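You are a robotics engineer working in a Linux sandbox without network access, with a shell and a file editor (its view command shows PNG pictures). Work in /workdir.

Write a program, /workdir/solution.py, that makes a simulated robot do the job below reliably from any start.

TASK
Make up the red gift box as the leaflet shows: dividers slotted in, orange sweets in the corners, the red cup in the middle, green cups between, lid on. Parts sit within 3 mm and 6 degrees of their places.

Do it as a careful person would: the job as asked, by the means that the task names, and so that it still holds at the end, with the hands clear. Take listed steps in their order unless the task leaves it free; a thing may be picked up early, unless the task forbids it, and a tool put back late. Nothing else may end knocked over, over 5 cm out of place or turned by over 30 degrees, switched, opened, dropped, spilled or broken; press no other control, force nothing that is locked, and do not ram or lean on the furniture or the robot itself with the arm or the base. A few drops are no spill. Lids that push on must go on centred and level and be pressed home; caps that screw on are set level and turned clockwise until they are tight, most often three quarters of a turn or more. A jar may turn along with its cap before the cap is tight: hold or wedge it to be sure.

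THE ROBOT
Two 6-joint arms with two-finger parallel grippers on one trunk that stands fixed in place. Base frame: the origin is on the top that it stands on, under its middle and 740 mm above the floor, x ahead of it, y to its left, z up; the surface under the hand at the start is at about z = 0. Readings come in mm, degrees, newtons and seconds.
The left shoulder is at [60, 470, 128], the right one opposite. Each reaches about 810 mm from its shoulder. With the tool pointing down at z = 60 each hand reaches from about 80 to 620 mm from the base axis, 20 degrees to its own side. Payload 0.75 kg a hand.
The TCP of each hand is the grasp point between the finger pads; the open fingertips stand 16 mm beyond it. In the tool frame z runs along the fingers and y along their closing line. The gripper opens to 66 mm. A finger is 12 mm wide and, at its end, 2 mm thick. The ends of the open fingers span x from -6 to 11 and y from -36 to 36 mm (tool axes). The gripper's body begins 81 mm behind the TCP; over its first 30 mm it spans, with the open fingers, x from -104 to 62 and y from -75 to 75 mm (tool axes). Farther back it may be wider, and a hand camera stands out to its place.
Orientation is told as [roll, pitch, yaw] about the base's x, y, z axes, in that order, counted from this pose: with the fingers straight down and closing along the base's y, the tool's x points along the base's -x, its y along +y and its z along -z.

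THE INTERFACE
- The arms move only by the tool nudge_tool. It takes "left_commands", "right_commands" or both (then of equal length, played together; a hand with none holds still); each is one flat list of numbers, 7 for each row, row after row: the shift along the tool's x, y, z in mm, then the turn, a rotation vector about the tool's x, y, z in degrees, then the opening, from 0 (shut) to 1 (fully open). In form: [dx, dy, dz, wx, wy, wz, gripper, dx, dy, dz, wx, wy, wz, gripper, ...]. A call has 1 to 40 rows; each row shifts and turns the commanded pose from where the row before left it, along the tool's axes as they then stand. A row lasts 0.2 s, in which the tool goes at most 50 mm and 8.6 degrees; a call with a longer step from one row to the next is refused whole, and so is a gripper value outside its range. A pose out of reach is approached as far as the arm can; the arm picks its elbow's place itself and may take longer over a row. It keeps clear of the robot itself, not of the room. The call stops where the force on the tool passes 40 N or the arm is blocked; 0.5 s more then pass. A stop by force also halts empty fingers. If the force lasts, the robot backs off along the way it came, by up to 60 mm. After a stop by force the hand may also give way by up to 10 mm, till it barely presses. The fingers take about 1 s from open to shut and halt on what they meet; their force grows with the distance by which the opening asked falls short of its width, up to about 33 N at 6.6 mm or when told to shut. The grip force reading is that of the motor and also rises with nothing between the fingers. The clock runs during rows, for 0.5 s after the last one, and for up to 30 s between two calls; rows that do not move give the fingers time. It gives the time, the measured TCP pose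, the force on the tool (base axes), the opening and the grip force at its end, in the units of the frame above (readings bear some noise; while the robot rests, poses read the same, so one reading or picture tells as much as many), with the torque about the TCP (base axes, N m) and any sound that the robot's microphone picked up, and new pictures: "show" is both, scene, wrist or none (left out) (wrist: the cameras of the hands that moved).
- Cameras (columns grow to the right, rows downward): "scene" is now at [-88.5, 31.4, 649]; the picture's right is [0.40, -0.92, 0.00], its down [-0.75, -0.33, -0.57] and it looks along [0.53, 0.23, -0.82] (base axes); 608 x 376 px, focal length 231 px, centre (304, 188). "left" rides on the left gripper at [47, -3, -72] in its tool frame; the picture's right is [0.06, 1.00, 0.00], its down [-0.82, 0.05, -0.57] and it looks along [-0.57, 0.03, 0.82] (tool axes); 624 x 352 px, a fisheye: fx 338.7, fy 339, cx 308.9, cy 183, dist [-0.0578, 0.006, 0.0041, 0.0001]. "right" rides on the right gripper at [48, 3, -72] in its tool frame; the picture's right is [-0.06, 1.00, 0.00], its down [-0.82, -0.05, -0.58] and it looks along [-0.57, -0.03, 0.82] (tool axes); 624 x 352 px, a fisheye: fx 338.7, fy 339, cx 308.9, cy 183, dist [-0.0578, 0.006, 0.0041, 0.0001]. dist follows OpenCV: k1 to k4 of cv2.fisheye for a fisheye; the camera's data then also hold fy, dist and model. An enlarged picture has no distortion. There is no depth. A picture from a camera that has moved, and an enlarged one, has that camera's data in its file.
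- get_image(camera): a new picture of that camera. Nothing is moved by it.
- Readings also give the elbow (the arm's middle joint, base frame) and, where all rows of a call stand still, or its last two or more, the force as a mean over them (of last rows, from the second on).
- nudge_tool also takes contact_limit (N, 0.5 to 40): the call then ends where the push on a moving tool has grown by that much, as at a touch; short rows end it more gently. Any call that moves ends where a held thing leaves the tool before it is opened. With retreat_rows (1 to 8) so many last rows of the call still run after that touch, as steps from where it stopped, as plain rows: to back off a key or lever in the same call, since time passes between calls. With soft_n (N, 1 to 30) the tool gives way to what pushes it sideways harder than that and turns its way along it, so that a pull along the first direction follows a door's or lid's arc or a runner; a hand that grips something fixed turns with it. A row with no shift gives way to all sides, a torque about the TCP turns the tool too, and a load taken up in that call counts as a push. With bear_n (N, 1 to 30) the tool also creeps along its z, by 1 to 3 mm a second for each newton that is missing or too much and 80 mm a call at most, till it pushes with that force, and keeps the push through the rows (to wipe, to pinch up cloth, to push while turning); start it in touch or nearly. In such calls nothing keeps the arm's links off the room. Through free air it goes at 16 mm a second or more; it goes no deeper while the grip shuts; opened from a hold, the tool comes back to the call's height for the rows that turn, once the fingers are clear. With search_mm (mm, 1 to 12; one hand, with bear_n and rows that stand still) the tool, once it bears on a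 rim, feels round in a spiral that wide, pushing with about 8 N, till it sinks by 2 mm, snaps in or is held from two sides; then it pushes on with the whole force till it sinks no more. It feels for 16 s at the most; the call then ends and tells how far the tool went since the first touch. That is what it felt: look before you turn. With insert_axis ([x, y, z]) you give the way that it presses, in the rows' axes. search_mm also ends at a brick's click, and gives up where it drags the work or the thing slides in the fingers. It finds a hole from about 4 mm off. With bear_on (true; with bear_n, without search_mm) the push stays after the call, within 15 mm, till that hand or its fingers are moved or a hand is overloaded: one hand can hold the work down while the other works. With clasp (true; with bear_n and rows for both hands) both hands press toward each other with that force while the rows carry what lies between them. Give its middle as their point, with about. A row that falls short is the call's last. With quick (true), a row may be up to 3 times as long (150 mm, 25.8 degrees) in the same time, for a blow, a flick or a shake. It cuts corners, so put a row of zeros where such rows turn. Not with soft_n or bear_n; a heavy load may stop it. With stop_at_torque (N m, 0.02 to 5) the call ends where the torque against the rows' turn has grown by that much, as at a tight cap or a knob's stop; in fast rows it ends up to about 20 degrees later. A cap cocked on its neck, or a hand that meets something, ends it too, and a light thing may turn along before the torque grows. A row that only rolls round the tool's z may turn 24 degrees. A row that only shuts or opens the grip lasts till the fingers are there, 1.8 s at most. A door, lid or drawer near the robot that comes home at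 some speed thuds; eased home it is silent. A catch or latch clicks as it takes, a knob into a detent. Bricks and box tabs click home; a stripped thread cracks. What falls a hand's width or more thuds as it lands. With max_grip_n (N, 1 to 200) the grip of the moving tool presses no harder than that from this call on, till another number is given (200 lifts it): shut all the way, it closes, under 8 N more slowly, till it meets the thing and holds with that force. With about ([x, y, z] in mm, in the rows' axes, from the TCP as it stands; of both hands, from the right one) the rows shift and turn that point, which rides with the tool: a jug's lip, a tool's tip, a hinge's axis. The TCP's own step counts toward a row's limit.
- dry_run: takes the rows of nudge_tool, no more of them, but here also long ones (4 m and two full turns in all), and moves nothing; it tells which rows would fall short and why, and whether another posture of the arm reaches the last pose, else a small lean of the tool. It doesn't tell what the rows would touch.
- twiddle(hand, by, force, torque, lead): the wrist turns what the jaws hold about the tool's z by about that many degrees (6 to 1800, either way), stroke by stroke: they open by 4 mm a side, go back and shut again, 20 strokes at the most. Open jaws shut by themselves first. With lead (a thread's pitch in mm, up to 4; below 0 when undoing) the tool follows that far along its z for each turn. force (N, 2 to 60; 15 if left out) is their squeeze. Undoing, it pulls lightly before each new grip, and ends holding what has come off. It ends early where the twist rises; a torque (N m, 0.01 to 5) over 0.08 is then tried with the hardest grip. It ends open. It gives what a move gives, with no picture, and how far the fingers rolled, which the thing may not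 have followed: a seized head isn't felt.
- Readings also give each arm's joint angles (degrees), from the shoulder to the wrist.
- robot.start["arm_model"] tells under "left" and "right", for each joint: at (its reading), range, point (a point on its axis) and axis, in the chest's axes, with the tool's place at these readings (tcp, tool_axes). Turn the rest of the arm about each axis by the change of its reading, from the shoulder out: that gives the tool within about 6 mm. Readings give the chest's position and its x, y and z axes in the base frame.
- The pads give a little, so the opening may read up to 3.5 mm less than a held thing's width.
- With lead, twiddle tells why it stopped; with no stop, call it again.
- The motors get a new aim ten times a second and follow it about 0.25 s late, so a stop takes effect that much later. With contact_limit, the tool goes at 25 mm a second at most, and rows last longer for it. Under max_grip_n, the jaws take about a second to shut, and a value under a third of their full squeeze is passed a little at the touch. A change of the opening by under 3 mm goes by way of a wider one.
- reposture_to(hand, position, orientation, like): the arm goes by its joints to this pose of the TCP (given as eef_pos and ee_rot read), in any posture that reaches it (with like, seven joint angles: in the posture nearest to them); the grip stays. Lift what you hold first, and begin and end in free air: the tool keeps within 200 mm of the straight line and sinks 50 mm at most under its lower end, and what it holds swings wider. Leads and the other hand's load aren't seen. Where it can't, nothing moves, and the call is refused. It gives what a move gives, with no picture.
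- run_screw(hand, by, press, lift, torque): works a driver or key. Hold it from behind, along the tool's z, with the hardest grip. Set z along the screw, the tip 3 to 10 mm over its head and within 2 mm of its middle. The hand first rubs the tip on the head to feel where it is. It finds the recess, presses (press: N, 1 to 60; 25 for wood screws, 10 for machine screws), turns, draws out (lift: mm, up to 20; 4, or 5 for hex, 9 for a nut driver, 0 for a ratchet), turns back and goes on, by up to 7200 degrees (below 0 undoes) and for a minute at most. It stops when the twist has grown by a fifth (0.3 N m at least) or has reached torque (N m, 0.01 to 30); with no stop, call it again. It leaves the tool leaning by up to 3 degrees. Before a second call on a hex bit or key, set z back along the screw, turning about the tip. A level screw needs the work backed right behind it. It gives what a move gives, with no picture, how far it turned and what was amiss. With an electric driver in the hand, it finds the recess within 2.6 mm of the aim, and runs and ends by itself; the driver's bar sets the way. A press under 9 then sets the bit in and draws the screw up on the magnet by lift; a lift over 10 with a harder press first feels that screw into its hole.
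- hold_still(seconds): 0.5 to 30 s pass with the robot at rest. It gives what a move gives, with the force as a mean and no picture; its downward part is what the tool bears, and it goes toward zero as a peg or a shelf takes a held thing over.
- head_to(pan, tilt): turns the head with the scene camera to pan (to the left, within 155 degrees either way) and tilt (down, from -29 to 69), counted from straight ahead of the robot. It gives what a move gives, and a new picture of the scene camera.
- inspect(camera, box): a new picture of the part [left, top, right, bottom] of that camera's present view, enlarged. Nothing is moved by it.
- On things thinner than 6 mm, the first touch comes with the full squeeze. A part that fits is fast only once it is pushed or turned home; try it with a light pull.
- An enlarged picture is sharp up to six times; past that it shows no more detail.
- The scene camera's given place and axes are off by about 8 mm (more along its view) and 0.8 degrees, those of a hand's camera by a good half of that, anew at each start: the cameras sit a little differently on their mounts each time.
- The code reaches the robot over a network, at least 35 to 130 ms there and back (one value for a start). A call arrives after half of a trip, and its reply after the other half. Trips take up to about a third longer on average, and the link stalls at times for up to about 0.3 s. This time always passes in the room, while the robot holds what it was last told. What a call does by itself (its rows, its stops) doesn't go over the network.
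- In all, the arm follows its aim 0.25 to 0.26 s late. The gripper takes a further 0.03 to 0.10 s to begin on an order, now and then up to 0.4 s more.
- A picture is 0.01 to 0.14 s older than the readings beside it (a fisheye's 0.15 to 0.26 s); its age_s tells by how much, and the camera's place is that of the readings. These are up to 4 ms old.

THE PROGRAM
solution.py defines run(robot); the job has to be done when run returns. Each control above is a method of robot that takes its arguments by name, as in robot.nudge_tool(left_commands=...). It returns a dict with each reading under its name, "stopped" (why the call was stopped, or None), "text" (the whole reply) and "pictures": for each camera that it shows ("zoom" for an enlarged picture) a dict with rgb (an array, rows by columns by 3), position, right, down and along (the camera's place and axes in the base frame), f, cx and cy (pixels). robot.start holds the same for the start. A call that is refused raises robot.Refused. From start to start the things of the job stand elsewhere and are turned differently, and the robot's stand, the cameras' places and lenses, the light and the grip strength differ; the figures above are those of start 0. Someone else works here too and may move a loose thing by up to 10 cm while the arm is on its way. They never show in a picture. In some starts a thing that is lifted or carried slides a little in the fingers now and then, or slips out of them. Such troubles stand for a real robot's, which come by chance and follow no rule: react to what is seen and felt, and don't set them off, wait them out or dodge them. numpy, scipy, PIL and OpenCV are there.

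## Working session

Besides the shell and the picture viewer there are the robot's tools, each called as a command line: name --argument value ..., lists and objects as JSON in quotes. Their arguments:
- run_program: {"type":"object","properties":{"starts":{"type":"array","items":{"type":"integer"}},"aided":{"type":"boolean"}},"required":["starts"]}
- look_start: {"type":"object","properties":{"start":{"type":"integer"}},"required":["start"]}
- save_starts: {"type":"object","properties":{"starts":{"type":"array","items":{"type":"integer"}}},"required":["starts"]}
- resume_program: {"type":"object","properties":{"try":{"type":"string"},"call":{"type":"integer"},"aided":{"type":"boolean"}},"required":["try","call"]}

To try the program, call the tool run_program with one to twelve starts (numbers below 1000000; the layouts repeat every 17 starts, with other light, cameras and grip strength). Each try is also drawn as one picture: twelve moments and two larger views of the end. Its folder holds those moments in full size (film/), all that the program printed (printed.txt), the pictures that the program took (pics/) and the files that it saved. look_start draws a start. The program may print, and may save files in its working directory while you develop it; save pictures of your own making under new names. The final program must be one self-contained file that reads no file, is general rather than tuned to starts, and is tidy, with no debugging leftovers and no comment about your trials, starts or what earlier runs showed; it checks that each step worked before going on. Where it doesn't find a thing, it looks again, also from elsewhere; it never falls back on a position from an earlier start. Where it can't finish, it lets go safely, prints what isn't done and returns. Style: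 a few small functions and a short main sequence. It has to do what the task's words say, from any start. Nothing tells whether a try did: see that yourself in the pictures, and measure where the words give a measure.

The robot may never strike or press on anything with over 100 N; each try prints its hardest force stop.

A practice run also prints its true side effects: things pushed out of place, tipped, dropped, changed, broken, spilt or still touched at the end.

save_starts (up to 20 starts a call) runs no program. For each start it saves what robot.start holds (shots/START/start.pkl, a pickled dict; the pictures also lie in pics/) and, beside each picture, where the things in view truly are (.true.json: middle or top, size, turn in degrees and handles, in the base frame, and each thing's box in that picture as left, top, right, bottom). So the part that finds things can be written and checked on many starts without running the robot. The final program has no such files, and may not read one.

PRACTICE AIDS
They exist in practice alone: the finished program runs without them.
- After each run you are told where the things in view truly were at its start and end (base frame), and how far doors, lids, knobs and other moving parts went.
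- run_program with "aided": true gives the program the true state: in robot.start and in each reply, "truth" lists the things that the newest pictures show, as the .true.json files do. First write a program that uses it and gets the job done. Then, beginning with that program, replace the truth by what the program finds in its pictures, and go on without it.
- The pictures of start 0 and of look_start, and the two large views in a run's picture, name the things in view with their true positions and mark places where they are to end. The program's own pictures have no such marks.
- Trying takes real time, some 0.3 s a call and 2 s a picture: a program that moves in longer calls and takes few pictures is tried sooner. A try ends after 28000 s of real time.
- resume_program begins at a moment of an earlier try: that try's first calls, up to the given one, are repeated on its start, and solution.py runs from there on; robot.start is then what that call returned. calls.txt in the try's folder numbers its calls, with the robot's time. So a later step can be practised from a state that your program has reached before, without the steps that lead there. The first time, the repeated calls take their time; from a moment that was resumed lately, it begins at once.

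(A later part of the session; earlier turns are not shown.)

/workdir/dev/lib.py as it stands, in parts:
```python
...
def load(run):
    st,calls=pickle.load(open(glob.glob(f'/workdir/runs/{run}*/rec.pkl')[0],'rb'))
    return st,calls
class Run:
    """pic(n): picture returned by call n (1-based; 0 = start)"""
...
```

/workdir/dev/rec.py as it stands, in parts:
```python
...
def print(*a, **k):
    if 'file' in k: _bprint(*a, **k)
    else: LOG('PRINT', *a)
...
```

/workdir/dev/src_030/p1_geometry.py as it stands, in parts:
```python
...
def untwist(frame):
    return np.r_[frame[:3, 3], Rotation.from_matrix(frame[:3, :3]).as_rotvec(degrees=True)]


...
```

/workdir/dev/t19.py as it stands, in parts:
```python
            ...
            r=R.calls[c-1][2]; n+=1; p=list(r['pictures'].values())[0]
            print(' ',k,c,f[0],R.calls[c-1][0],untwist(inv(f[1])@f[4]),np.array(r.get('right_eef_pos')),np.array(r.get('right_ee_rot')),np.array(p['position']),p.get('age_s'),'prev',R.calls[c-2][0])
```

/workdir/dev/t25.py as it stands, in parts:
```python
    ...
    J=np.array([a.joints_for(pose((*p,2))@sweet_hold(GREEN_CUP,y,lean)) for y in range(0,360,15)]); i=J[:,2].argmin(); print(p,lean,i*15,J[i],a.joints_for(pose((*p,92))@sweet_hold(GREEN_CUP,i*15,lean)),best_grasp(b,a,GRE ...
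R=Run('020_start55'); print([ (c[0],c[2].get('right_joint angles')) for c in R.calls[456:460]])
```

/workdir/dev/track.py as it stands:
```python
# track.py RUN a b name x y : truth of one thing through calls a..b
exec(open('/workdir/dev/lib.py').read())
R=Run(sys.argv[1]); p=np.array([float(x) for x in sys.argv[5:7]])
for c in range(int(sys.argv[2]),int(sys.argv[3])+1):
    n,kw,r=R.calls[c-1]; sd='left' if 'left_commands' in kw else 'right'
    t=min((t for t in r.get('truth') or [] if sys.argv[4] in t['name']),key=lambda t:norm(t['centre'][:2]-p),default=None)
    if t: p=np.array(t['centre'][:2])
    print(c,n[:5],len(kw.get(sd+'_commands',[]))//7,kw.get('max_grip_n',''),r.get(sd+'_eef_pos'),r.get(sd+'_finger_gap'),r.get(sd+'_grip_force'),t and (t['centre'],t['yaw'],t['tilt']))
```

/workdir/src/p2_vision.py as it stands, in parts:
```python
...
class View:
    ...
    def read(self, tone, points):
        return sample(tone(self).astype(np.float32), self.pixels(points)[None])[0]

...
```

```bash
cd /workdir; python dev/score.py 031; grep -h PRINT runs/031_*/log.txt | cut -c1-140 | head -0; for r in runs/031_*; do echo "$r: $(grep PRINT $r/log.txt | cut -c1-110 | tr '\n' ';' | cut -c1-900)"; done; awk -F'[][]' '$2>=40 && $2<=260' runs/031_start224/log.txt | cut -c1-170
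```

```text
031_start196 OK  div 0.8 coi 1.0 rin 1.2 lad 2.5 lid 1.5 665
     [337] green cup: the green cup does not stand where it was seen
     [501] orange sweet: stopped in row 11 (right hand): the held thing left the tool
031_start199 OK  div 0.8 coi 1.4 rin 1.5 lad 2.4 lid 1.1 663
     [402] green cup: the green cup does not stand where it was seen
     [611] lid: stopped in row 9 (left hand): the held thing left the tool
031_start200 OK  div 0.8 coi 1.0 rin 1.3 lad 1.9 lid 0.5 597
     [554] lid: the fingers missed the knob
031_start221 OK  div 0.7 coi 1.0 rin 2.1 lad 2.3 lid 1.5 646
031_start222 OK  div 0.8 coi 1.0 rin 1.5 lad 1.3 lid 1.1 622
031_start223 OK  div 0.4 coi 1.4 rin 1.1 lad 2.1 lid 1.5 695
     [565] orange sweet: the orange sweet does not stand where it was seen
031_start224 FAIL div 40.7 coi 479.1 rin 301.6 lad 328.6 lid 252.5 549
     [207] divider: the divider is not where the fingers should hold it
     [255] divider: the divider is not where the fingers should hold it
     [364] divider: the divider is not where the fingers should hold it
     [376] divider: the divider is not where the fingers should hold it
     [388] divider: the divider is not where the fingers should hold it
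     [400] divider: the divider is not where the fingers should hold it
     [412] divider: the divider is not where the fingers should hold it
     [476] divider: the divider is not where the fingers should hold it
     [534] divider: the divider is not where the fingers should hold it
     [537] hands: stopped in row 23 (left hand): the arm was blocked
     [538] NOTE nudge_tool ['left hand out of reach, approached as far as the arm can: row 1 (row 1: joint 3, 5 at its end (1 is at the
     [539] hands: the hand fell short of its aim
     [541] hands: stopped in row 12 (left hand): the arm was blocked
     [543] hands: stopped in row 12 (left hand): the arm was blocked
     [545] hands: stopped in row 12 (left hand): the arm was blocked
     [547] hands: stopped in row 13 (left hand): the arm was blocked
     [549] hands: stopped in row 12 (left hand): the arm was blocked
     [549] Not done: divider, divider, red cup, green cup, green cup, green cup, green cup, orange sweet, orange sweet, orange sweet, o
031_start225 OK  div 1.1 coi 0.0 rin 1.4 lad 1.4 lid 1.5 572
031_start226 OK  div 0.7 coi 0.0 rin 2.0 lad 2.3 lid 1.1 811
     [376] green cup: stopped in row 8 (right hand): the held thing left the tool
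     [412] green cup: stopped in row 6 (right hand): the force on the tool passed its limit at 42 N (the readings are from after the st
     [488] green cup: the fingers missed the fallen green cup
     [706] orange sweet: stopped in row 4 (right hand): the held thing left the tool
031_start228 OK  div 0.5 coi 1.0 rin 1.4 lad 1.0 lid 0.5 599
     [497] orange sweet: the orange sweet does not stand where it was seen
031_start229 OK  div 1.1 coi 1.0 rin 1.4 lad 2.2 lid 0.5 686
     [263] red cup: the red cup does not stand where it was seen
031_start91 FAIL div 1.1 coi 1.0 rin 1.1 lad 2.0 lid 6.6 618
runs/031_start196: [337] PRINT green cup: the green cup does not stand where it was seen;[501] PRINT orange sweet: stopped in row 11 (right hand): the held thing left the tool; the commanded pose is ;
runs/031_start199: [402] PRINT green cup: the green cup does not stand where it was seen;[611] PRINT lid: stopped in row 9 (left hand): the held thing left the tool; the commanded pose is now the mea;
runs/031_start200: [554] PRINT lid: the fingers missed the knob;
runs/031_start221: 
runs/031_start222: 
runs/031_start223: [565] PRINT orange sweet: the orange sweet does not stand where it was seen;
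runs/031_start224: [207] PRINT divider: the divider is not where the fingers should hold it;[255] PRINT divider: the divider is not where the fingers should hold it;[364] PRINT divider: the divider is not where the fingers should hold it;[376] PRINT divider: the divider is not where the fingers should hold it;[388] PRINT divider: the divider is not where the fingers should hold it;[400] PRINT divider: the divider is not where the fingers should hold it;[412] PRINT divider: the divider is not where the fingers should hold it;[476] PRINT divider: the divider is not where the fingers should hold it;[534] PRINT divider: the divider is not where the fingers should hold it;[537] PRINT hands: stopped in row 23 (left hand): the arm was blocked; the commanded pose is now the measured ;[539] PRINT hands: the hand fell short of its aim;[541] PRINT hands: stopped in row 12 (left hand): the arm was blocked; the command
runs/031_start225: 
runs/031_start226: [376] PRINT green cup: stopped in row 8 (right hand): the held thing left the tool; the commanded pose is now ;[412] PRINT green cup: stopped in row 6 (right hand): the force on the tool passed its limit at 42 N (the read;[488] PRINT green cup: the fingers missed the fallen green cup;[706] PRINT orange sweet: stopped in row 4 (right hand): the held thing left the tool; the commanded pose is n;
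runs/031_start228: [497] PRINT orange sweet: the orange sweet does not stand where it was seen;
runs/031_start229: [263] PRINT red cup: the red cup does not stand where it was seen;
runs/031_start91: 
[46]   fit#17 box 0.26 [-18.3 14.8 -0.5 -1.1 1.1 1.6] at [372.0 -11.8 -0.5] true 383 -28 26 y-90 t0
[48]   fit#19 box 0.14 [0.1 0.0 5.2 0.6 0.4 0.1] at [390.6 -26.3 5.2] true 383 -28 26 y-90 t0
[48]   fit#20 divider 0.02 [0.0 0.0 -0.5 -0.0 0.1 0.0] at [361.0 -26.6 19.5] true 319 228 22 y-94 t180
[58]   fit#54 divider 0.98 [0.9 -3.9 0.1 0.0 -0.0 0.4] at [249.6 233.9 22.1] true 247 233 22 y-94 t0
[62]     settle 3 [1.0 0.8 1.0] at [249.6 233.9 21.1]
[63]     grip left 2.1
[69]   fit#56 box 0.19 [-0.3 -1.9 6.5 0.7 0.2 0.7] at [390.1 -28.2 6.5] true 383 -28 26 y-90 t0
[69]     ends [-1.1 1.4 7.0] [-1.0 1.1 10.2]
[74]     settle 5 [-0.4 0.1 -0.9] at [361.3 -25.7 68.4]
[76]   fit#63 box 0.18 [-3.0 -1.3 5.5 0.7 -0.1 0.5] at [386.5 -26.4 5.5] true 382 -27 26 y-90 t0
[76]     ends [0.5 -0.3 -3.0] [0.7 -2.4 5.4]
[83]     settle 7 [-0.5 0.2 1.1] at [362.3 -24.5 66.3]
[85]   fit#70 box 0.16 [-1.0 -3.3 6.4 0.6 -0.3 1.3] at [387.6 -23.6 6.4] true 382 -22 26 y-90 t0
[85]     ends [5.6 2.2 5.8] [6.1 1.9 -7.3]
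[88]     settle 3 [-0.2 0.1 0.1] at [359.7 -19.4 68.2]
[90]   fit#77 box 0.16 [-2.9 -1.7 5.8 0.5 -0.2 0.4] at [385.3 -20.7 5.8] true 381 -21 26 y-90 t0
[90]     ends [1.3 -0.6 0.9] [1.4 0.5 -0.5]
[97]     settle 7 [0.1 0.4 -1.4] at [359.6 -18.0 68.1]
[100]   fit#84 box 0.17 [-3.4 -1.2 5.3 0.7 -0.6 1.1] at [384.7 -20.2 5.3] true 381 -21 26 y-90 t0
[100]     ends [-0.2 0.7 43.2] [-0.2 -0.3 42.1]
[103]   fit#91 box 0.17 [-5.1 -2.9 6.5 0.4 -0.4 0.6] at [383.0 -21.9 6.5] true 381 -21 26 y-90 t0
[103]     ends [0.8 0.2 34.7] [0.8 -0.5 33.7]
[106]   fit#98 box 0.08 [-1.2 -0.3 4.9 0.6 -0.1 0.1] at [387.1 -19.2 4.9] true 381 -21 26 y-90 t0
[106]     ends [-0.0 0.6 16.2] [-0.0 -0.4 15.1]
[109]   fit#105 box 0.15 [4.7 -0.6 5.1 0.6 0.3 0.7] at [392.9 -19.6 5.1] true 381 -21 26 y-90 t0
[109]     ends [-0.5 0.3 -0.1] [-0.5 -0.2 1.0]
[118]   fit#112 box 0.27 [3.1 15.6 9.2 3.3 0.9 1.2] at [391.3 -3.4 9.2] true 381 -21 26 y-90 t0
[120]   fit#114 box 0.21 [4.1 -1.4 5.8 0.5 0.4 0.8] at [392.4 -20.4 5.9] true 381 -21 26 y-90 t0
[120]   fit#115 divider 0.47 [-0.0 0.0 0.1 -0.0 0.1 0.0] at [358.8 -19.0 20.1] true 352 -21 20 y-90 t0
[120]     ends [-0.0 0.1 -0.1] [-0.0 0.0 0.2]
[120] STEP divider [29.5 0.0]
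[122]   fit#117 box 0.33 [4.8 2.3 4.7 -0.6 0.2 0.6] at [393.1 -16.7 4.7] true 381 -21 26 y-90 t0
[124]   fit#119 box 0.20 [4.1 -1.6 5.9 0.5 0.4 0.8] at [392.4 -20.5 5.9] true 381 -21 26 y-90 t0
[124]   fit#120 divider 0.02 [-0.0 -0.0 -0.6 0.0 0.1 -0.0] at [417.8 -19.0 19.4] true 352 -21 20 y-90 t0
[134]   fit#154 divider 0.97 [0.5 -3.9 0.1 0.0 -0.0 0.4] at [214.0 236.8 22.1] true 212 236 22 y-94 t0
[138]     settle 3 [0.3 0.6 1.0] at [214.0 236.8 21.1]
[139]     grip left 2.1
[145]   fit#156 box 0.11 [-3.1 -0.7 -3.9 -0.4 -0.1 0.3] at [385.2 -19.6 -3.9] true 381 -21 26 y-90 t0
[145]     ends [-0.6 2.9 2.4] [-0.5 0.8 7.4]
[153]     settle 8 [0.2 -0.0 0.5] at [418.4 -17.3 68.5]
[155]   fit#163 box 0.12 [-3.4 -0.6 -4.7 -0.4 -0.0 0.3] at [383.4 -18.1 -4.7] true 380 -19 26 y-90 t0
[155]     ends [-0.8 0.2 -9.9] [0.3 3.9 9.4]
[161]     settle 6 [-0.2 -0.3 0.2] at [416.5 -16.1 69.2]
[163]   fit#170 box 0.12 [-3.2 -0.4 -5.2 -0.5 -0.1 0.2] at [383.0 -17.1 -5.2] true 379 -18 26 y-90 t0
[163]     ends [0.3 0.4 -3.7] [0.5 -0.2 4.3]
[169]     settle 6 [0.0 0.1 -1.0] at [416.2 -15.4 69.0]
[171]   fit#177 box 0.14 [-2.8 -1.1 -5.0 -0.8 0.0 0.3] at [382.5 -16.9 -5.0] true 378 -17 26 y-90 t0
[171]     ends [0.6 2.1 -2.5] [0.9 -4.7 5.4]
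[175]     settle 4 [-0.1 -0.0 -0.7] at [417.5 -14.1 66.5]
[178]   fit#184 box 0.11 [-2.0 -0.5 -5.5 -0.7 -0.0 0.2] at [383.4 -16.3 -5.5] true 378 -17 26 y-90 t0
[178]     ends [-1.5 0.9 32.2] [-0.4 0.1 52.2]
[181]   fit#191 box 0.12 [-2.8 -1.3 -4.8 -0.8 0.0 0.3] at [382.7 -17.1 -4.8] true 378 -17 26 y-90 t0
[181]     ends [-0.7 1.6 1.3] [0.2 3.1 18.9]
[185]     settle 4 [-0.2 -0.4 -0.1] at [416.5 -15.3 67.9]
[187]   fit#198 box 0.10 [-1.9 -0.4 -5.5 -0.6 -0.0 0.1] at [383.5 -16.3 -5.5] true 378 -18 26 y-90 t0
[187]     ends [0.1 -0.8 -2.1] [0.2 -2.3 3.9]
[190]     settle 3 [0.7 0.3 -1.2] at [417.8 -15.2 66.9]
[192]   fit#205 box 0.13 [-2.9 -1.4 -4.9 -0.9 -0.0 0.3] at [382.4 -15.8 -4.9] true 378 -16 26 y-90 t0
[192]     ends [1.3 -0.8 -2.8] [1.3 4.5 -2.2]
[196]     settle 4 [-0.4 0.2 0.1] at [416.6 -13.5 68.2]
[198]   fit#212 box 0.10 [-2.4 -0.8 -4.7 -0.5 -0.0 0.2] at [382.7 -14.8 -4.7] true 378 -16 26 y-90 t0
[198]     ends [-0.5 1.5 -1.8] [0.2 -9.0 10.0]
[204]     settle 6 [0.2 -0.4 -0.8] at [420.1 -13.1 64.1]
[207]   fit#219 box 0.10 [-2.9 -0.1 -5.0 -0.6 0.1 0.4] at [382.0 -11.1 -5.0] true 378 -13 26 y-89 t0
[207] PRINT divider: the divider is not where the fingers should hold it
[213]   fit#226 box 0.27 [3.4 14.1 8.3 2.3 0.6 1.0] at [388.2 3.2 8.3] true 378 -13 26 y-89 t0
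[215]   fit#228 box 0.19 [4.2 -0.9 5.3 0.6 0.2 0.9] at [389.2 -11.8 5.3] true 378 -13 26 y-89 t0
[215]   fit#229 divider 0.01 [0.0 0.0 0.2 0.0 -0.0 0.0] at [414.4 -10.6 20.2] true 348 -13 20 y-89 t0
[219]   fit#231 box 0.11 [-3.5 -0.4 -3.8 -0.3 0.0 0.4] at [381.5 -11.5 -3.8] true 378 -13 26 y-89 t0
[219]     ends [-0.0 6.5 4.0] [0.8 -6.7 14.8]
[226]     settle 7 [-0.8 0.0 -0.6] at [420.0 -7.7 63.7]
[228]   fit#238 box 0.09 [-3.1 0.5 -4.5 -0.5 0.0 0.3] at [381.2 -4.8 -4.5] true 377 -7 26 y-88 t0
[228]     ends [3.0 -7.4 -4.3] [3.8 -1.6 12.1]
[232]     settle 4 [-0.5 -0.4 -0.1] at [423.6 -3.5 59.2]
[234]   fit#245 box 0.17 [4.6 -3.7 2.0 0.1 0.2 0.7] at [389.2 -6.6 2.0] true 377 -5 26 y-88 t0
[234]     ends [1.7 -11.4 13.5] [3.0 1.3 -4.6]
[241]     settle 7 [0.3 -0.4 0.1] at [428.0 -0.2 54.5]
[243]   fit#252 box 0.10 [-3.3 2.1 -3.6 -0.0 0.0 0.3] at [380.8 3.9 -3.6] true 377 0 26 y-87 t0
[243]     ends [4.6 -3.5 10.4] [5.5 1.0 -7.5]
[252]     settle 9 [0.5 0.6 0.7] at [429.2 5.2 53.0]
[255]   fit#259 box 0.16 [4.0 -3.8 3.8 0.0 -0.0 0.7] at [387.6 3.3 3.8] true 376 5 26 y-86 t0
[255] PRINT divider: the divider is not where the fingers should hold it
```

View /workdir/runs/031_start224/film.png

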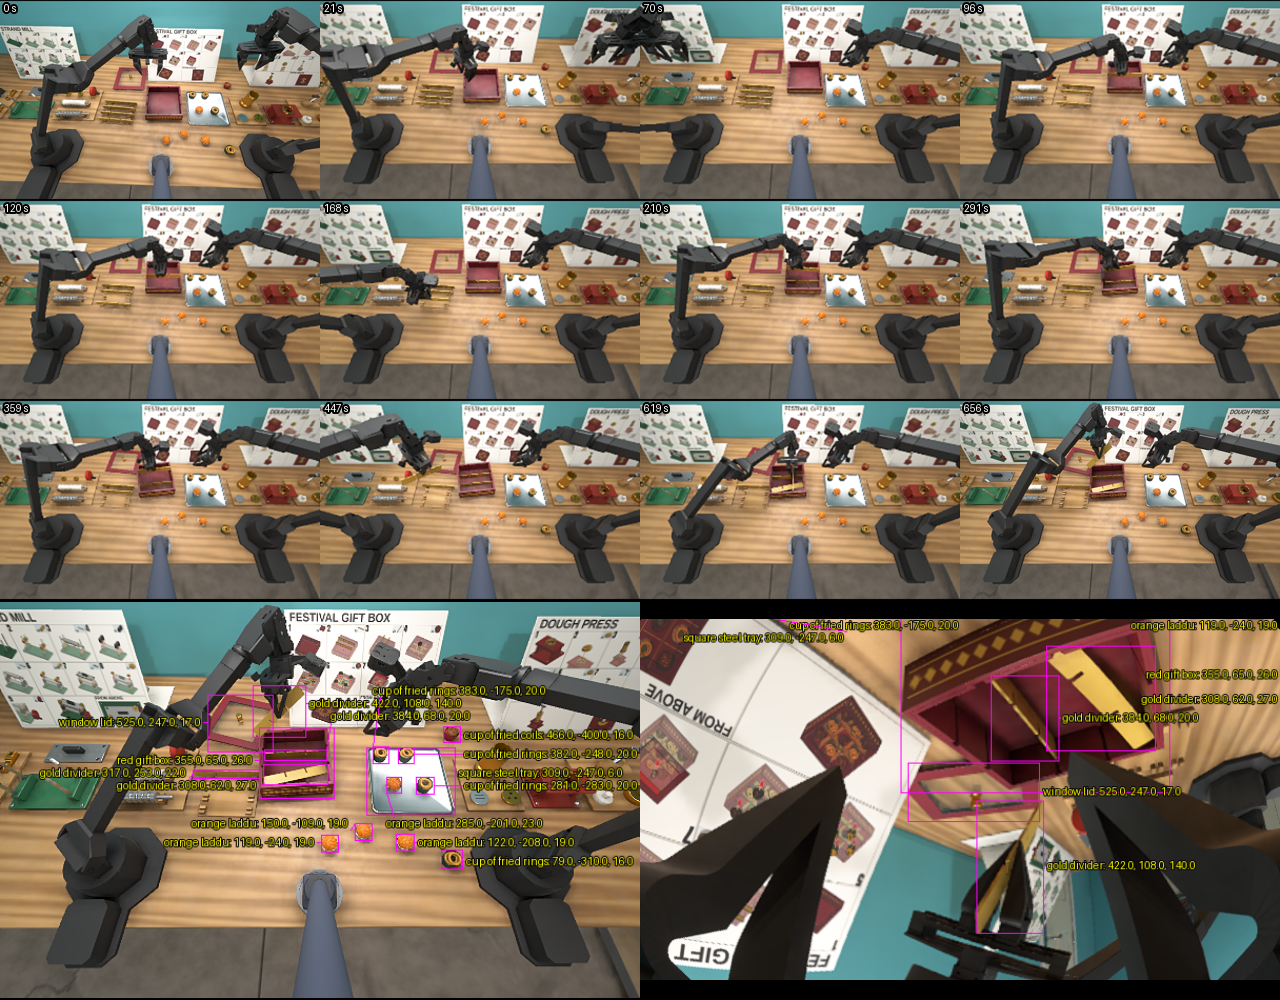

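```bash
cd /workdir && awk -F'[][]' '$2<=46' runs/031_start224/log.txt | cut -c1-170; python dev/track.py 031_start224 8 46 "gift box" 325 -9 | awk '{$3="";print}' | cut -c1-150 | sed -n 1,40p; cat > dev/moves.py <<'E'
# moves.py prefixes: jumps of things that the hands did not cause (first big jump per run while no hand is near)
exec(open('/workdir/dev/lib.py').read())
for run in sorted(sum((glob.glob('/workdir/runs/%s*'%a) for a in sys.argv[1:]),[])):
    R=Run(os.path.basename(run)); last={}
    for i,(n,kw,r) in enumerate(R.calls):
        if not isinstance(r,dict): continue
        for t in r.get('truth') or []:
            if t['name'] in('red gift box','window lid','square steel tray'):
                p=np.array(t['centre']); q=last.get(t['name'])
                if q is not None and norm(p-q[0])>15 and abs(p[2]-q[0][2])<3: print(run[-12:],t['name'],q[1],i+1,q[0],p,q[2],t['yaw'])
                last[t['name']]=(p,i+1,t['yaw'])
E
python dev/moves.py 01 02 03 2>&1 | tail -20
```

```text
[3] STEP finding the box
[16]   fit#6 box 0.94 [-0.4 0.0 0.5 0.0 0.1 0.0] at [331.8 -7.0 -4.6] true 325 -9 26 y-89 t0
[18]   fit#7 box 0.96 [6.0 -12.0 -3.9 0.7 -6.1 -1.2] at [338.2 -18.8 -3.9] true 325 -9 26 y-89 t0
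[20]   fit#8 box 1.00 [0.9 2.2 -0.8 0.2 0.0 0.0] at [332.7 -4.7 -0.8] true 325 -9 26 y-89 t0
[22]   fit#9 box 0.97 [1.1 -0.4 0.4 -0.2 -0.1 0.1] at [333.0 -7.3 0.4] true 325 -9 26 y-89 t0
[24]   fit#10 box 0.24 [-0.5 0.8 6.0 -0.8 -1.7 2.5] at [331.3 -6.2 6.0] true 383 -28 26 y-90 t0
[29]   fit#11 box 0.82 [41.4 -21.2 0.3 2.4 3.5 -2.6] at [373.8 -27.0 0.3] true 383 -28 26 y-90 t0
[31]   fit#12 box 0.99 [-6.7 3.6 -0.2 -0.7 1.2 0.2] at [325.0 -3.6 -0.2] true 383 -28 26 y-90 t0
[33]   fit#13 box 0.98 [2.2 4.6 0.6 1.0 -0.8 0.1] at [333.9 -2.3 0.6] true 383 -28 26 y-90 t0
[35]   fit#14 box 0.81 [0.6 -2.3 -2.8 0.3 1.7 0.8] at [332.5 -9.2 -2.8] true 383 -28 26 y-90 t0
[38] STEP divider [-29.5 -0.0]
[39]   fit#15 box 0.16 [1.7 -2.4 0.0 -0.0 -0.0 -1.1] at [333.6 -9.3 0.0] true 383 -28 26 y-90 t0
[46]   fit#17 box 0.26 [-18.3 14.8 -0.5 -1.1 1.1 1.6] at [372.0 -11.8 -0.5] true 383 -28 26 y-90 t0
8 get_i  None None None ([325.0, -9.0, 26.0], -89.0, 0)
9 nudge  [262.8, -231.2, 211.5] 65.6 0.0 ([325.0, -9.0, 26.0], -89.0, 0)
10 nudge  [303.8, -492.8, 242.6] 65.6 0.0 ([325.0, -9.0, 26.0], -89.0, 0)
11 repos  [303.8, -492.8, 242.5] 65.6 0.1 ([325.0, -9.0, 26.0], -89.0, 0)
12 inspe  None None None ([325.0, -9.0, 26.0], -89.0, 0)
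13 inspe  None None None ([325.0, -9.0, 26.0], -89.0, 0)
14 inspe  None None None ([325.0, -9.0, 26.0], -89.0, 0)
15 inspe  None None None ([325.0, -9.0, 26.0], -89.0, 0)
16 inspe  None None None ([325.0, -9.0, 26.0], -89.0, 0)
17 nudge  [296.9, 53.0, 142.2] 66.3 0.2 ([325.0, -9.0, 26.0], -89.0, 0)
18 get_i  None None None ([325.0, -9.0, 26.0], -89.0, 0)
19 nudge  [332.7, -19.6, 137.9] 66.3 0.1 ([325.0, -9.0, 26.0], -89.0, 0)
20 get_i  None None None ([325.0, -9.0, 26.0], -89.0, 0)
21 nudge  [309.8, -29.1, 128.8] 66.3 0.0 ([325.0, -9.0, 26.0], -89.0, 0)
22 get_i  None None None ([325.0, -9.0, 26.0], -89.0, 0)
23 nudge  [253.1, 96.7, 139.3] 66.3 0.1 ([383.0, -28.0, 26.0], -90.0, 0)
24 get_i  None None None ([383.0, -28.0, 26.0], -90.0, 0)
25 nudge  [263.9, 224.9, 204.7] 66.3 0.0 ([383.0, -28.0, 26.0], -90.0, 0)
26 nudge  [310.4, 499.0, 240.6] 66.3 0.1 ([383.0, -28.0, 26.0], -90.0, 0)
27 repos  [303.7, -492.6, 241.4] 65.6 0.1 ([383.0, -28.0, 26.0], -90.0, 0)
28 nudge  [297.0, -66.2, 141.5] 65.6 0.1 ([383.0, -28.0, 26.0], -90.0, 0)
29 get_i  None None None ([383.0, -28.0, 26.0], -90.0, 0)
30 nudge  [374.9, -28.1, 147.6] 65.6 0.0 ([383.0, -28.0, 26.0], -90.0, 0)
31 get_i  None None None ([383.0, -28.0, 26.0], -90.0, 0)
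32 nudge  [393.7, -39.5, 141.2] 65.6 0.1 ([383.0, -28.0, 26.0], -90.0, 0)
33 get_i  None None None ([383.0, -28.0, 26.0], -90.0, 0)
34 nudge  [307.5, -142.4, 142.4] 65.6 0.0 ([383.0, -28.0, 26.0], -90.0, 0)
35 get_i  None None None ([383.0, -28.0, 26.0], -90.0, 0)
36 nudge  [301.6, -248.4, 210.3] 65.6 0.0 ([383.0, -28.0, 26.0], -90.0, 0)
37 nudge  [341.5, -507.8, 247.0] 65.6 0.1 ([383.0, -28.0, 26.0], -90.0, 0)
38 repos  [341.2, -507.7, 246.6] 65.6 0.1 ([383.0, -28.0, 26.0], -90.0, 0)
39 inspe  None None None ([383.0, -28.0, 26.0], -90.0, 0)
40 inspe  None None None ([383.0, -28.0, 26.0], -90.0, 0)
41 inspe  None None None ([383.0, -28.0, 26.0], -90.0, 0)
42 inspe  None None None ([383.0, -28.0, 26.0], -90.0, 0)
43 inspe  None None None ([383.0, -28.0, 26.0], -90.0, 0)
44 inspe  None None None ([383.0, -28.0, 26.0], -90.0, 0)
45 nudge  [359.3, -202.1, 198.7] 65.6 0.0 ([383.0, -28.0, 26.0], -90.0, 0)
46 get_i  None None None ([383.0, -28.0, 26.0], -90.0, 0)
/023_start90 window lid 662 663 [472. 233. 102.] [318.  -9. 100.] -176.0 -179.0
/023_start91 window lid 670 671 [465. 226. 107.] [340.  -1. 105.] -93.0 -88.0
/023_start93 window lid 646 647 [471. 283. 103.] [318.  68. 102.] -93.0 -90.0
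/023_start95 window lid 606 607 [463. 225. 105.] [318. -10. 104.] -90.0 -86.0
/023_start96 window lid 543 544 [433. 285. 106.] [272.  60. 104.] -86.0 -90.0
/023_start98 window lid 575 576 [482. 235. 103.] [339.   7. 103.] -91.0 -82.0
/023_start99 window lid 540 541 [473. 284. 107.] [311.  52. 105.] -95.0 -86.0
024_start105 window lid 552 553 [519. 205. 103.] [325.  -4. 105.] -91.0 -89.0
024_start118 window lid 563 564 [435. 217. 105.] [256.   2. 104.] -93.0 -91.0
026_start149 window lid 560 561 [485. 233. 103.] [339.   8. 105.] -91.0 -82.0
026_start165 window lid 573 574 [483. 236. 104.] [312.   9. 103.] -94.0 -88.0
026_start182 window lid 520 521 [484. 236. 103.] [317.  11. 103.] -94.0 -87.0
026_start183 window lid 545 546 [483. 235. 103.] [339.   7. 103.] -91.0 -83.0
031_start200 window lid 552 553 [484. 235.  17.] [560. 264.  17.] -91.0 -86.0
031_start224 red gift box 22 23 [325.  -9.  26.] [383. -28.  26.] -89.0 -90.0
031_start224 red gift box 476 477 [385.  36.  26.] [375.  51.  26.] -81.0 -87.0
031_start225 window lid 550 551 [511. 288. 107.] [303.  43. 105.] -91.0 -90.0
031_start228 window lid 576 577 [473. 286. 107.] [291.  62. 105.] -91.0 -90.0
031_start229 window lid 659 660 [469. 283. 105.] [314.  62. 106.] -93.0 -90.0
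/031_start91 window lid 595 596 [465. 226. 105.] [338.  -2. 104.] -93.0 -88.0
```

```bash
cd /workdir && cat > dev/t72.py <<'E'
exec(open('/workdir/dev/lib.py').read())
import re
S={}
for run in sorted(sum((glob.glob('/workdir/runs/%s*'%a) for a in sys.argv[1:]),[])):
    if '224' in run: continue
    fs=pickle.load(open(run+'/fits.pkl','rb'))
    for l in open(run+'/log.txt'):
        m=re.match(r'\[(\d+)\] +fit#(\d+) box ([\d.]+) ',l)
        if m:
            f=fs[int(m[2])]; d=untwist(inv(f[1])@f[4]); S.setdefault((f[0],f[2][0],int(m[1])>38),[]).append((float(m[3]),norm(d[:2]),abs(d[5]),run[-12:],m[1]))
for k,v in S.items():
    print(k,len(v),'share',[(x[0],x[3],x[4]) for x in sorted(v)[:6]],'\n    shift',[(round(float(x[1])),x[0],x[3],x[4]) for x in sorted(v,key=lambda x:-x[1])[:6]])
E
python dev/t72.py 022 023 024 026 030 031; tail -12 runs/031_start91/log.txt | cut -c1-150; awk -F'[][]' '$2>=370 && $2<=520' runs/031_start226/log.txt | cut -c1-190 | grep -v " box 0"
```

```text
('BOX', 15, False) 55 share [(0.92, '/022_start68', '16'), (0.93, '024_start132', '16'), (0.93, '/023_start95', '16'), (0.93, '024_start102', '16'), (0.93, '031_start221', '16'), (0.93, '026_start199', '16')] 
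    shift [(1, 0.93, '031_start199', '16'), (1, 0.95, '/023_start99', '16'), (1, 0.95, '026_start148', '16'), (0, 0.94, '/022_start72', '16'), (0, 0.95, '/022_start80', '16'), (0, 0.94, '031_start222', '16')]
('BOX', 20, False) 419 share [(0.71, '/022_start73', '18'), (0.72, '031_start225', '31'), (0.73, '026_start183', '35'), (0.73, '024_start132', '35'), (0.73, '/023_start88', '35'), (0.74, '026_start200', '35')] 
    shift [(30, 0.98, '/022_start77', '29'), (28, 0.97, '024_start102', '18'), (28, 0.97, '/023_start99', '18'), (27, 0.93, '031_start225', '18'), (26, 0.9, '026_start162', '29'), (23, 0.87, '031_start228', '29')]
('BOX', 20, True) 525 share [(0.0, '031_start226', '394'), (0.0, '031_start226', '436'), (0.0, '030_start200', '528'), (0.75, '031_start222', '86'), (0.76, '031_start222', '90'), (0.77, '024_start132', '41')] 
    shift [(5, 0.94, '030_start200', '493'), (4, 0.94, '030_start200', '350'), (4, 0.91, '030_start200', '487'), (4, 0.88, '031_start226', '397'), (3, 0.92, '/022_start68', '607'), (3, 0.92, '031_start200', '544')]
('BOX', 5, True) 392 share [(0.69, '023_start111', '497'), (0.7, '/022_start83', '440'), (0.72, '023_start114', '453'), (0.74, '/023_start98', '467'), (0.75, '/022_start72', '413'), (0.75, '/022_start77', '503')] 
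    shift [(5, 1.0, '/022_start73', '579'), (4, 0.69, '023_start111', '497'), (4, 0.95, '/023_start86', '460'), (4, 0.91, '/023_start86', '516'), (3, 1.0, '/023_start99', '263'), (3, 0.96, '/023_start99', '483')]
('DIVIDED_BOX', 5, True) 664 share [(0.49, '026_start196', '550'), (0.72, '031_start221', '475'), (0.73, '026_start200', '440'), (0.74, '031_start223', '467'), (0.74, '031_start223', '411'), (0.74, '026_start149', '509')] 
    shift [(13, 0.91, '026_start196', '572'), (10, 0.79, '026_start196', '628'), (9, 0.88, '026_start196', '610'), (8, 0.49, '026_start196', '550'), (7, 0.85, '026_start196', '643'), (6, 0.87, '024_start118', '505')]
('BOX', 8, True) 3 share [(0.34, '026_start196', '640'), (0.36, '026_start196', '625'), (0.38, '026_start196', '607')] 
    shift [(6, 0.38, '026_start196', '607'), (6, 0.36, '026_start196', '625'), (4, 0.34, '026_start196', '640')]
[578]   fit#476 orange sweet 0.85 [0.2 0.1 -0.1 -0.0 0.0 -0.0] at [288.5 -69.8 5.8] true 285 -65 25 y-58 t0
[578] STEP lid
[582]   fit#478 box 0.90 [-1.7 0.5 -2.2 -0.5 0.3 0.3] at [342.8 -7.0 -2.2] true 341 -2 26 y-86 t0
[589]   fit#479 lid 1.00 [-1.5 2.0 -1.3 0.3 -0.0 0.6] at [469.0 222.4 -1.3] true 465 225 17 y-93 t0
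[593]     settle 3 [0.6 -0.2 -0.6] at [469.0 222.3 15.7]
[594]     grip left 17.5
[599]   fit#480 lid 0.82 [-1.2 -0.8 1.3 -0.1 -0.0 -0.7] at [341.6 -6.5 65.2] true 338 -2 81 y-87 t1
[603]     settle 4 [0.2 -0.4 -1.1] at [345.4 -6.3 70.7]
[605]   fit#481 lid 0.74 [-0.6 0.3 -1.2 0.0 -0.1 -0.1] at [344.1 -7.6 54.7] true 341 -3 69 y-86 t0
[614]   fit#482 lid 0.97 [-0.1 0.1 0.6 0.1 -0.1 -0.0] at [344.5 -7.3 46.6] 
[614] STEP hands
[618] real 1225 cpu 55
[371]     settle 3 [0.2 -0.5 -0.4] at [65.3 -263.4 43.2]
[372]     settle 1 [0.8 0.5 0.3] at [65.3 -263.4 23.2]
[373]     grip right 40.6
[376] PRINT green cup: stopped in row 8 (right hand): the held thing left the tool; the commanded pose is now the measured one
[388]   sweets g106,-341 o493,-388 o239,-232 o93,-60 o111,84
[388]   tip#406 g 1 0.85 [150.3 -132.7 18.8] tilt 129 
[388]   PLAN left score 3.8 room 14.0 lean -157 hand [-59.6 -14.5 -0.2] op 48 mid in hand [1.8 -1.5 3.1] in box [-173.5 -126.1 18.8]
[388]   PLAN right score 8.8 room 14.4 lean 93 hand [120.0 -49.5 0.5] op 48 mid in hand [-4.7 1.5 6.2] in box [-173.5 -126.1 18.8]
[398]   tip#416 g 4 0.66 [150.7 -130.0 21.2] tilt 132 true 149 -136 24 y179 t133
[398]   PLAN right score 8.6 room 16.2 lean 94 hand [123.7 -49.1 -2.5] op 48 mid in hand [-4.7 1.4 6.1] in box [-173.1 -123.4 21.2]
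[402]   tip#417 g 5 0.60 [145.6 -128.4 18.9] tilt 135 true 149 -136 24 y179 t133
[405]     settle 2 [0.1 0.5 0.1] at [142.3 -121.4 39.0]
[406]     settle 1 [0.3 0.6 0.8] at [143.1 -121.0 19.0]
[407]     grip right 44.6
[412] PRINT green cup: stopped in row 6 (right hand): the force on the tool passed its limit at 42 N (the readings are from after the stop); the commanded pose is now the measured one
[419]     settle 4 [-0.5 -1.1 -0.1] at [143.3 -122.0 17.4]
[432]   sweets g106,-341 o493,-388 o239,-232 o93,-60 o111,84
[432]   tip#437 g 1 0.81 [146.3 -147.5 19.0] tilt 172 
[432]   PLAN left score -0.9 room 14.0 lean 135 hand [-123.3 -44.2 -0.0] op 43 mid in hand [1.4 -1.0 0.8] in box [-178.6 -144.9 19.0]
[432]   PLAN right score -1.2 room 13.1 lean -139 hand [-78.4 35.7 -0.0] op 43 mid in hand [-4.0 -0.8 0.7] in box [-178.6 -144.9 19.0]
[437]   tip#446 g 2 0.76 [151.2 -151.5 13.0] tilt 177 true 147 -153 16 y177 t180
[437]   PLAN left score -8.2 room 6.0 lean 140 hand [-121.0 -38.0 0.8] op 43 mid in hand [5.6 -0.1 0.3] in box [-173.6 -148.8 13.0]
[442]   tip#447 g 3 0.85 [151.2 -151.9 12.5] tilt 179 true 147 -153 16 y177 t180
[444]     settle 1 [-0.8 0.3 -2.7] at [153.2 -148.4 28.7]
[448]     settle 4 [0.1 0.4 -0.9] at [153.3 -148.5 8.7]
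[449]     grip left 40.6
[466]   sweets g106,-341 o493,-388 o239,-232 o93,-60 o111,84
[466]   tip#467 g 1 0.73 [156.4 154.6 18.7] tilt 79 
[466]   tip#472 g 1 0.64 [160.1 154.6 18.1] tilt 91 
[466]   PLAN left score 11.5 room 14.1 lean -85 hand [-178.4 -6.1 -0.0] op 43 mid in hand [-8.7 0.0 5.0] in box [-173.5 157.3 18.7]
[466]   PLAN right score 8.2 room 14.1 lean 56 hand [37.8 -21.6 2.5] op 48 mid in hand [-3.9 1.6 3.2] in box [-173.5 157.3 18.7]
[469]   fit#476 box 1.00 [-1.0 -1.3 2.1 0.1 0.1 0.2] at [326.2 -6.9 2.1] true 326 -9 26 y-90 t0
[472]   fit#477 box 1.00 [0.6 -1.8 -4.1 -0.2 0.2 0.2] at [327.9 -7.4 -4.1] true 326 -9 26 y-90 t0
[476]   tip#479 g 4 0.62 [159.7 153.0 12.3] tilt 96 true 155 148 19 y-96 t83
[476]   PLAN left score 4.9 room 14.0 lean 92 hand [40.2 -5.4 -0.0] op 48 mid in hand [-4.7 1.5 -1.8] in box [-170.1 155.7 12.3]
[480]   tip#480 g 5 0.72 [158.2 153.1 16.7] tilt 91 true 155 148 19 y-96 t83
[483]     settle 2 [-0.2 -1.9 1.2] at [163.5 153.7 38.5]
[484]     settle 1 [-0.3 -0.3 0.8] at [162.8 154.5 18.5]
[485]     grip left 46.5
[488] PRINT green cup: the fingers missed the fallen green cup
[498]   sweets g106,-341 o493,-388 o239,-232 o93,-60 o111,84
[498]   tip#500 g 1 0.74 [155.9 153.9 22.1] tilt 77 
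[498]   tip#506 g 1 0.61 [162.1 153.8 18.0] tilt 92 
[498]   PLAN left score 11.8 room 14.3 lean -77 hand [-179.3 0.2 1.6] op 43 mid in hand [-8.5 -0.0 4.0] in box [-173.9 156.7 22.1]
[498]   PLAN right score 7.8 room 14.0 lean -55 hand [-143.7 20.4 -2.9] op 48 mid in hand [3.8 -1.5 6.7] in box [-173.9 156.7 22.1]
[501]   fit#509 box 1.00 [0.8 1.4 1.1 0.0 0.3 0.6] at [328.1 -4.2 1.1] true 326 -9 26 y-90 t0
[504]   fit#510 box 1.00 [1.0 -2.9 -5.8 0.0 0.1 -0.1] at [328.3 -8.5 -5.8] true 326 -9 26 y-90 t0
[508]   tip#512 g 4 0.68 [157.6 153.1 16.0] tilt 82 true 156 148 19 y-95 t83
[508]   PLAN left score 9.3 room 14.1 lean -84 hand [179.1 -1.8 1.4] op 43 mid in hand [-8.7 -0.0 1.5] in box [-172.2 155.8 16.0]
[512]   tip#513 g 5 0.74 [157.4 152.8 17.0] tilt 82 true 156 148 19 y-95 t83
[516]     settle 3 [-0.5 -1.1 0.5] at [148.7 153.6 35.8]
```

View /workdir/runs/031_start91/film.png

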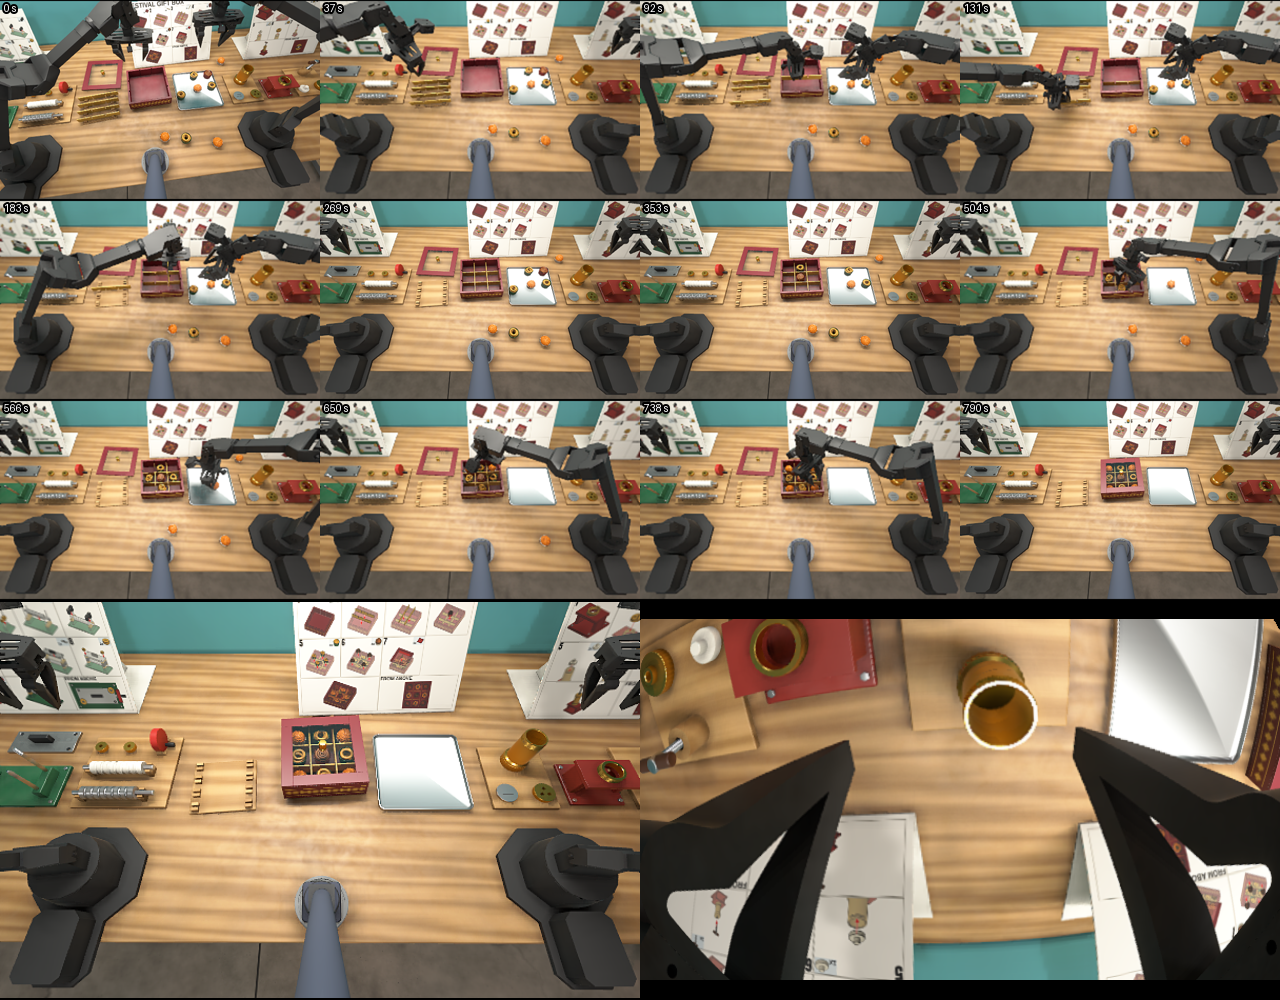

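```bash
cd /workdir && python - <<'E'
exec(open('/workdir/dev/lib.py').read())
R=Run('031_start226')
for n in range(406,424):
    c=R.calls[n-1]; r=c[2]
    t=min((t for t in r.get('truth') or [] if 'rings' in t['name']),key=lambda t:norm(np.subtract(t['centre'],r['right_eef_pos'])),default=None)
    print(n,c[0],len(c[1].get('right_commands',[]))//7,r['right_eef_pos'],r['right_ee_rot'],r['right_joint angles'],r['right_finger_gap'],r['right_contact_force'],t and (t['centre'],t['tilt']))
print(R.calls[410][2]['text'][:600])
E
ls runs/031_start226/film; sed -n 408,413p runs/031_start226/calls.txt | cut -c1-100
```

```text
406 nudge_tool 3 [151.7, -135.1, 43.5] [-7.8, -54.8, 127.3] [48.5, 8.2, 0.0, 141.3, 86.9, 50.2, -147.4] 60.9 [1.1, 1.5, 2.4] ([149.0, -136.0, 24.0], 133)
407 nudge_tool 3 [151.7, -136.6, 41.1] [-7.0, -54.8, 126.5] [48.3, 8.6, 0.0, 141.6, 87.3, 50.3, -147.8] 44.6 [0.8, -0.1, 0.8] ([151.0, -137.0, 24.0], 140)
408 nudge_tool 12 [151.6, -138.1, 135.6] [-7.3, -54.5, 126.7] [48.2, -8.7, 0.0, 136.2, 69.6, 54.7, -119.7] 44.6 [0.5, -0.5, -3.6] ([152.0, -135.0, 120.0], 141)
409 nudge_tool 24 [105.5, -185.7, 127.0] [2.5, 45.4, 33.5] [64.6, 13.4, 0.0, 104.1, 24.4, 101.3, 28.4] 44.6 [-2.3, -4.8, -0.6] ([92.0, -186.0, 119.0], 59)
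410 nudge_tool 8 [104.7, -180.3, 58.1] [1.5, 44.4, 31.8] [65.2, 20.6, 0.0, 108.1, 24.0, 90.0, 25.4] 44.6 [-3.4, -5.5, 23.0] ([93.0, -182.0, 50.0], 60)
411 nudge_tool 6 [105.3, -176.0, 54.1] [1.8, 42.8, 31.3] [65.4, 20.5, 0.0, 108.2, 24.0, 88.1, 25.9] 44.6 [-0.3, -0.5, -1.9] ([93.0, -177.0, 46.0], 61)
412 reposture_to 0 [105.2, -176.1, 54.1] [1.7, 42.8, 31.3] [65.4, 20.6, 0.0, 108.2, 24.0, 88.2, 25.9] 44.6 [-1.1, -0.5, 3.2] ([93.0, -178.0, 46.0], 61)
413 nudge_tool 10 [106.7, -177.4, 129.1] [1.7, 42.4, 31.3] [65.3, 12.7, 0.0, 103.2, 24.0, 99.6, 30.9] 44.6 [0.7, 0.2, -3.5] ([94.0, -177.0, 121.0], 61)
414 nudge_tool 25 [149.1, -140.0, 128.5] [-5.1, -54.0, 125.6] [48.3, -7.6, 0.0, 136.4, 69.1, 55.1, -119.7] 44.6 [4.6, 4.4, -0.8] ([149.0, -137.0, 112.0], 140)
415 nudge_tool 6 [150.3, -136.9, 71.1] [-6.7, -54.4, 127.1] [48.4, 2.5, 0.0, 140.2, 80.2, 51.3, -137.8] 44.6 [1.1, 1.0, 1.1] ([150.0, -137.0, 54.0], 140)
416 nudge_tool 4 [151.3, -135.3, 42.7] [-7.3, -54.7, 127.2] [48.4, 8.4, 0.0, 141.2, 86.5, 50.4, -147.1] 44.6 [3.0, 0.8, 3.0] ([150.0, -136.0, 25.0], 140)
417 nudge_tool 4 [151.5, -135.4, 42.3] [-7.9, -54.7, 127.5] [48.4, 8.4, 0.0, 141.4, 87.2, 50.2, -147.9] 44.6 [2.0, 0.7, 2.9] ([151.0, -136.0, 25.0], 140)
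418 nudge_tool 4 [151.0, -136.3, 41.2] [-7.5, -54.6, 127.5] [48.4, 8.6, 0.0, 141.4, 86.7, 50.3, -147.7] 44.6 [1.0, 0.0, 3.2] ([150.0, -137.0, 23.0], 140)
419 nudge_tool 4 [151.3, -137.7, 41.0] [-7.2, -54.9, 126.9] [48.1, 8.6, 0.0, 141.7, 87.1, 50.6, -148.1] 44.6 [1.4, -0.7, 3.0] ([150.0, -139.0, 23.0], 140)
420 nudge_tool 3 [151.3, -137.7, 40.3] [-6.9, -54.9, 126.5] [48.1, 8.7, 0.0, 141.8, 87.2, 50.5, -148.1] 56.8 [0.5, 0.3, 2.3] ([147.0, -153.0, 16.0], 180)
421 nudge_tool 7 [151.6, -139.3, 92.1] [-7.0, -54.8, 125.9] [48.0, -2.0, 0.0, 140.1, 77.7, 51.7, -132.2] 56.8 [-0.4, -0.3, -4.5] ([147.0, -153.0, 16.0], 180)
422 nudge_tool 3 [151.5, -139.3, 92.8] [-7.0, -54.6, 126.3] [48.0, -2.0, 0.0, 139.9, 77.2, 51.9, -131.9] 65.5 [-0.9, 0.5, -4.6] ([147.0, -153.0, 16.0], 180)
423 nudge_tool 6 [150.6, -140.9, 134.4] [-8.1, -54.5, 127.6] [47.9, -9.1, 0.0, 136.9, 69.9, 54.7, -120.7] 65.5 [0.0, 0.1, -4.6] ([147.0, -153.0, 16.0], 180)
time_s: 540.3
left_eef_pos: [305.7, 487.7, 243.2]
left_ee_rot: [0.2, 0.1, -0.5]
left_contact_force: [-0.4, -0.7, -0.4]
left_torque: [0.0, 0.03, 0.01]
left_finger_gap: 65.5
left_grip_force: 0.0
left_joint angles: [-3.9, -21.2, 0.0, 108.6, -0.2, 92.8, -4.5]
left_elbow: [7.4, 468.2, 428.4]
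right_eef_pos: [105.3, -176.0, 54.1]
right_ee_rot: [1.8, 42.8, 31.3]
right_contact_force: [-0.3, -0.5, -1.9]
right_torque: [0.15, -0.14, -0.04]
right_finger_gap: 44.6
right_grip_force: 8.4
right_joint angles: [65.4, 20.5, 0.0, 108.2, 24.0, 88.1, 25.9]
right_elbow: [127.5, -321.4, 389.2]
right joints allow a tur
00_0s.png
01_56s.png
02_106s.png
03_194s.png
04_293s.png
05_416s.png
06_552s.png
07_644s.png
08_764s.png
09_940s.png
10_1075s.png
11_1213s.png
408 531.1 s nudge_tool
409 536.5 s nudge_tool
410 538.6 s nudge_tool
411 540.3 s nudge_tool
412 541.1 s reposture_to
413 543.6 s nudge_tool
```

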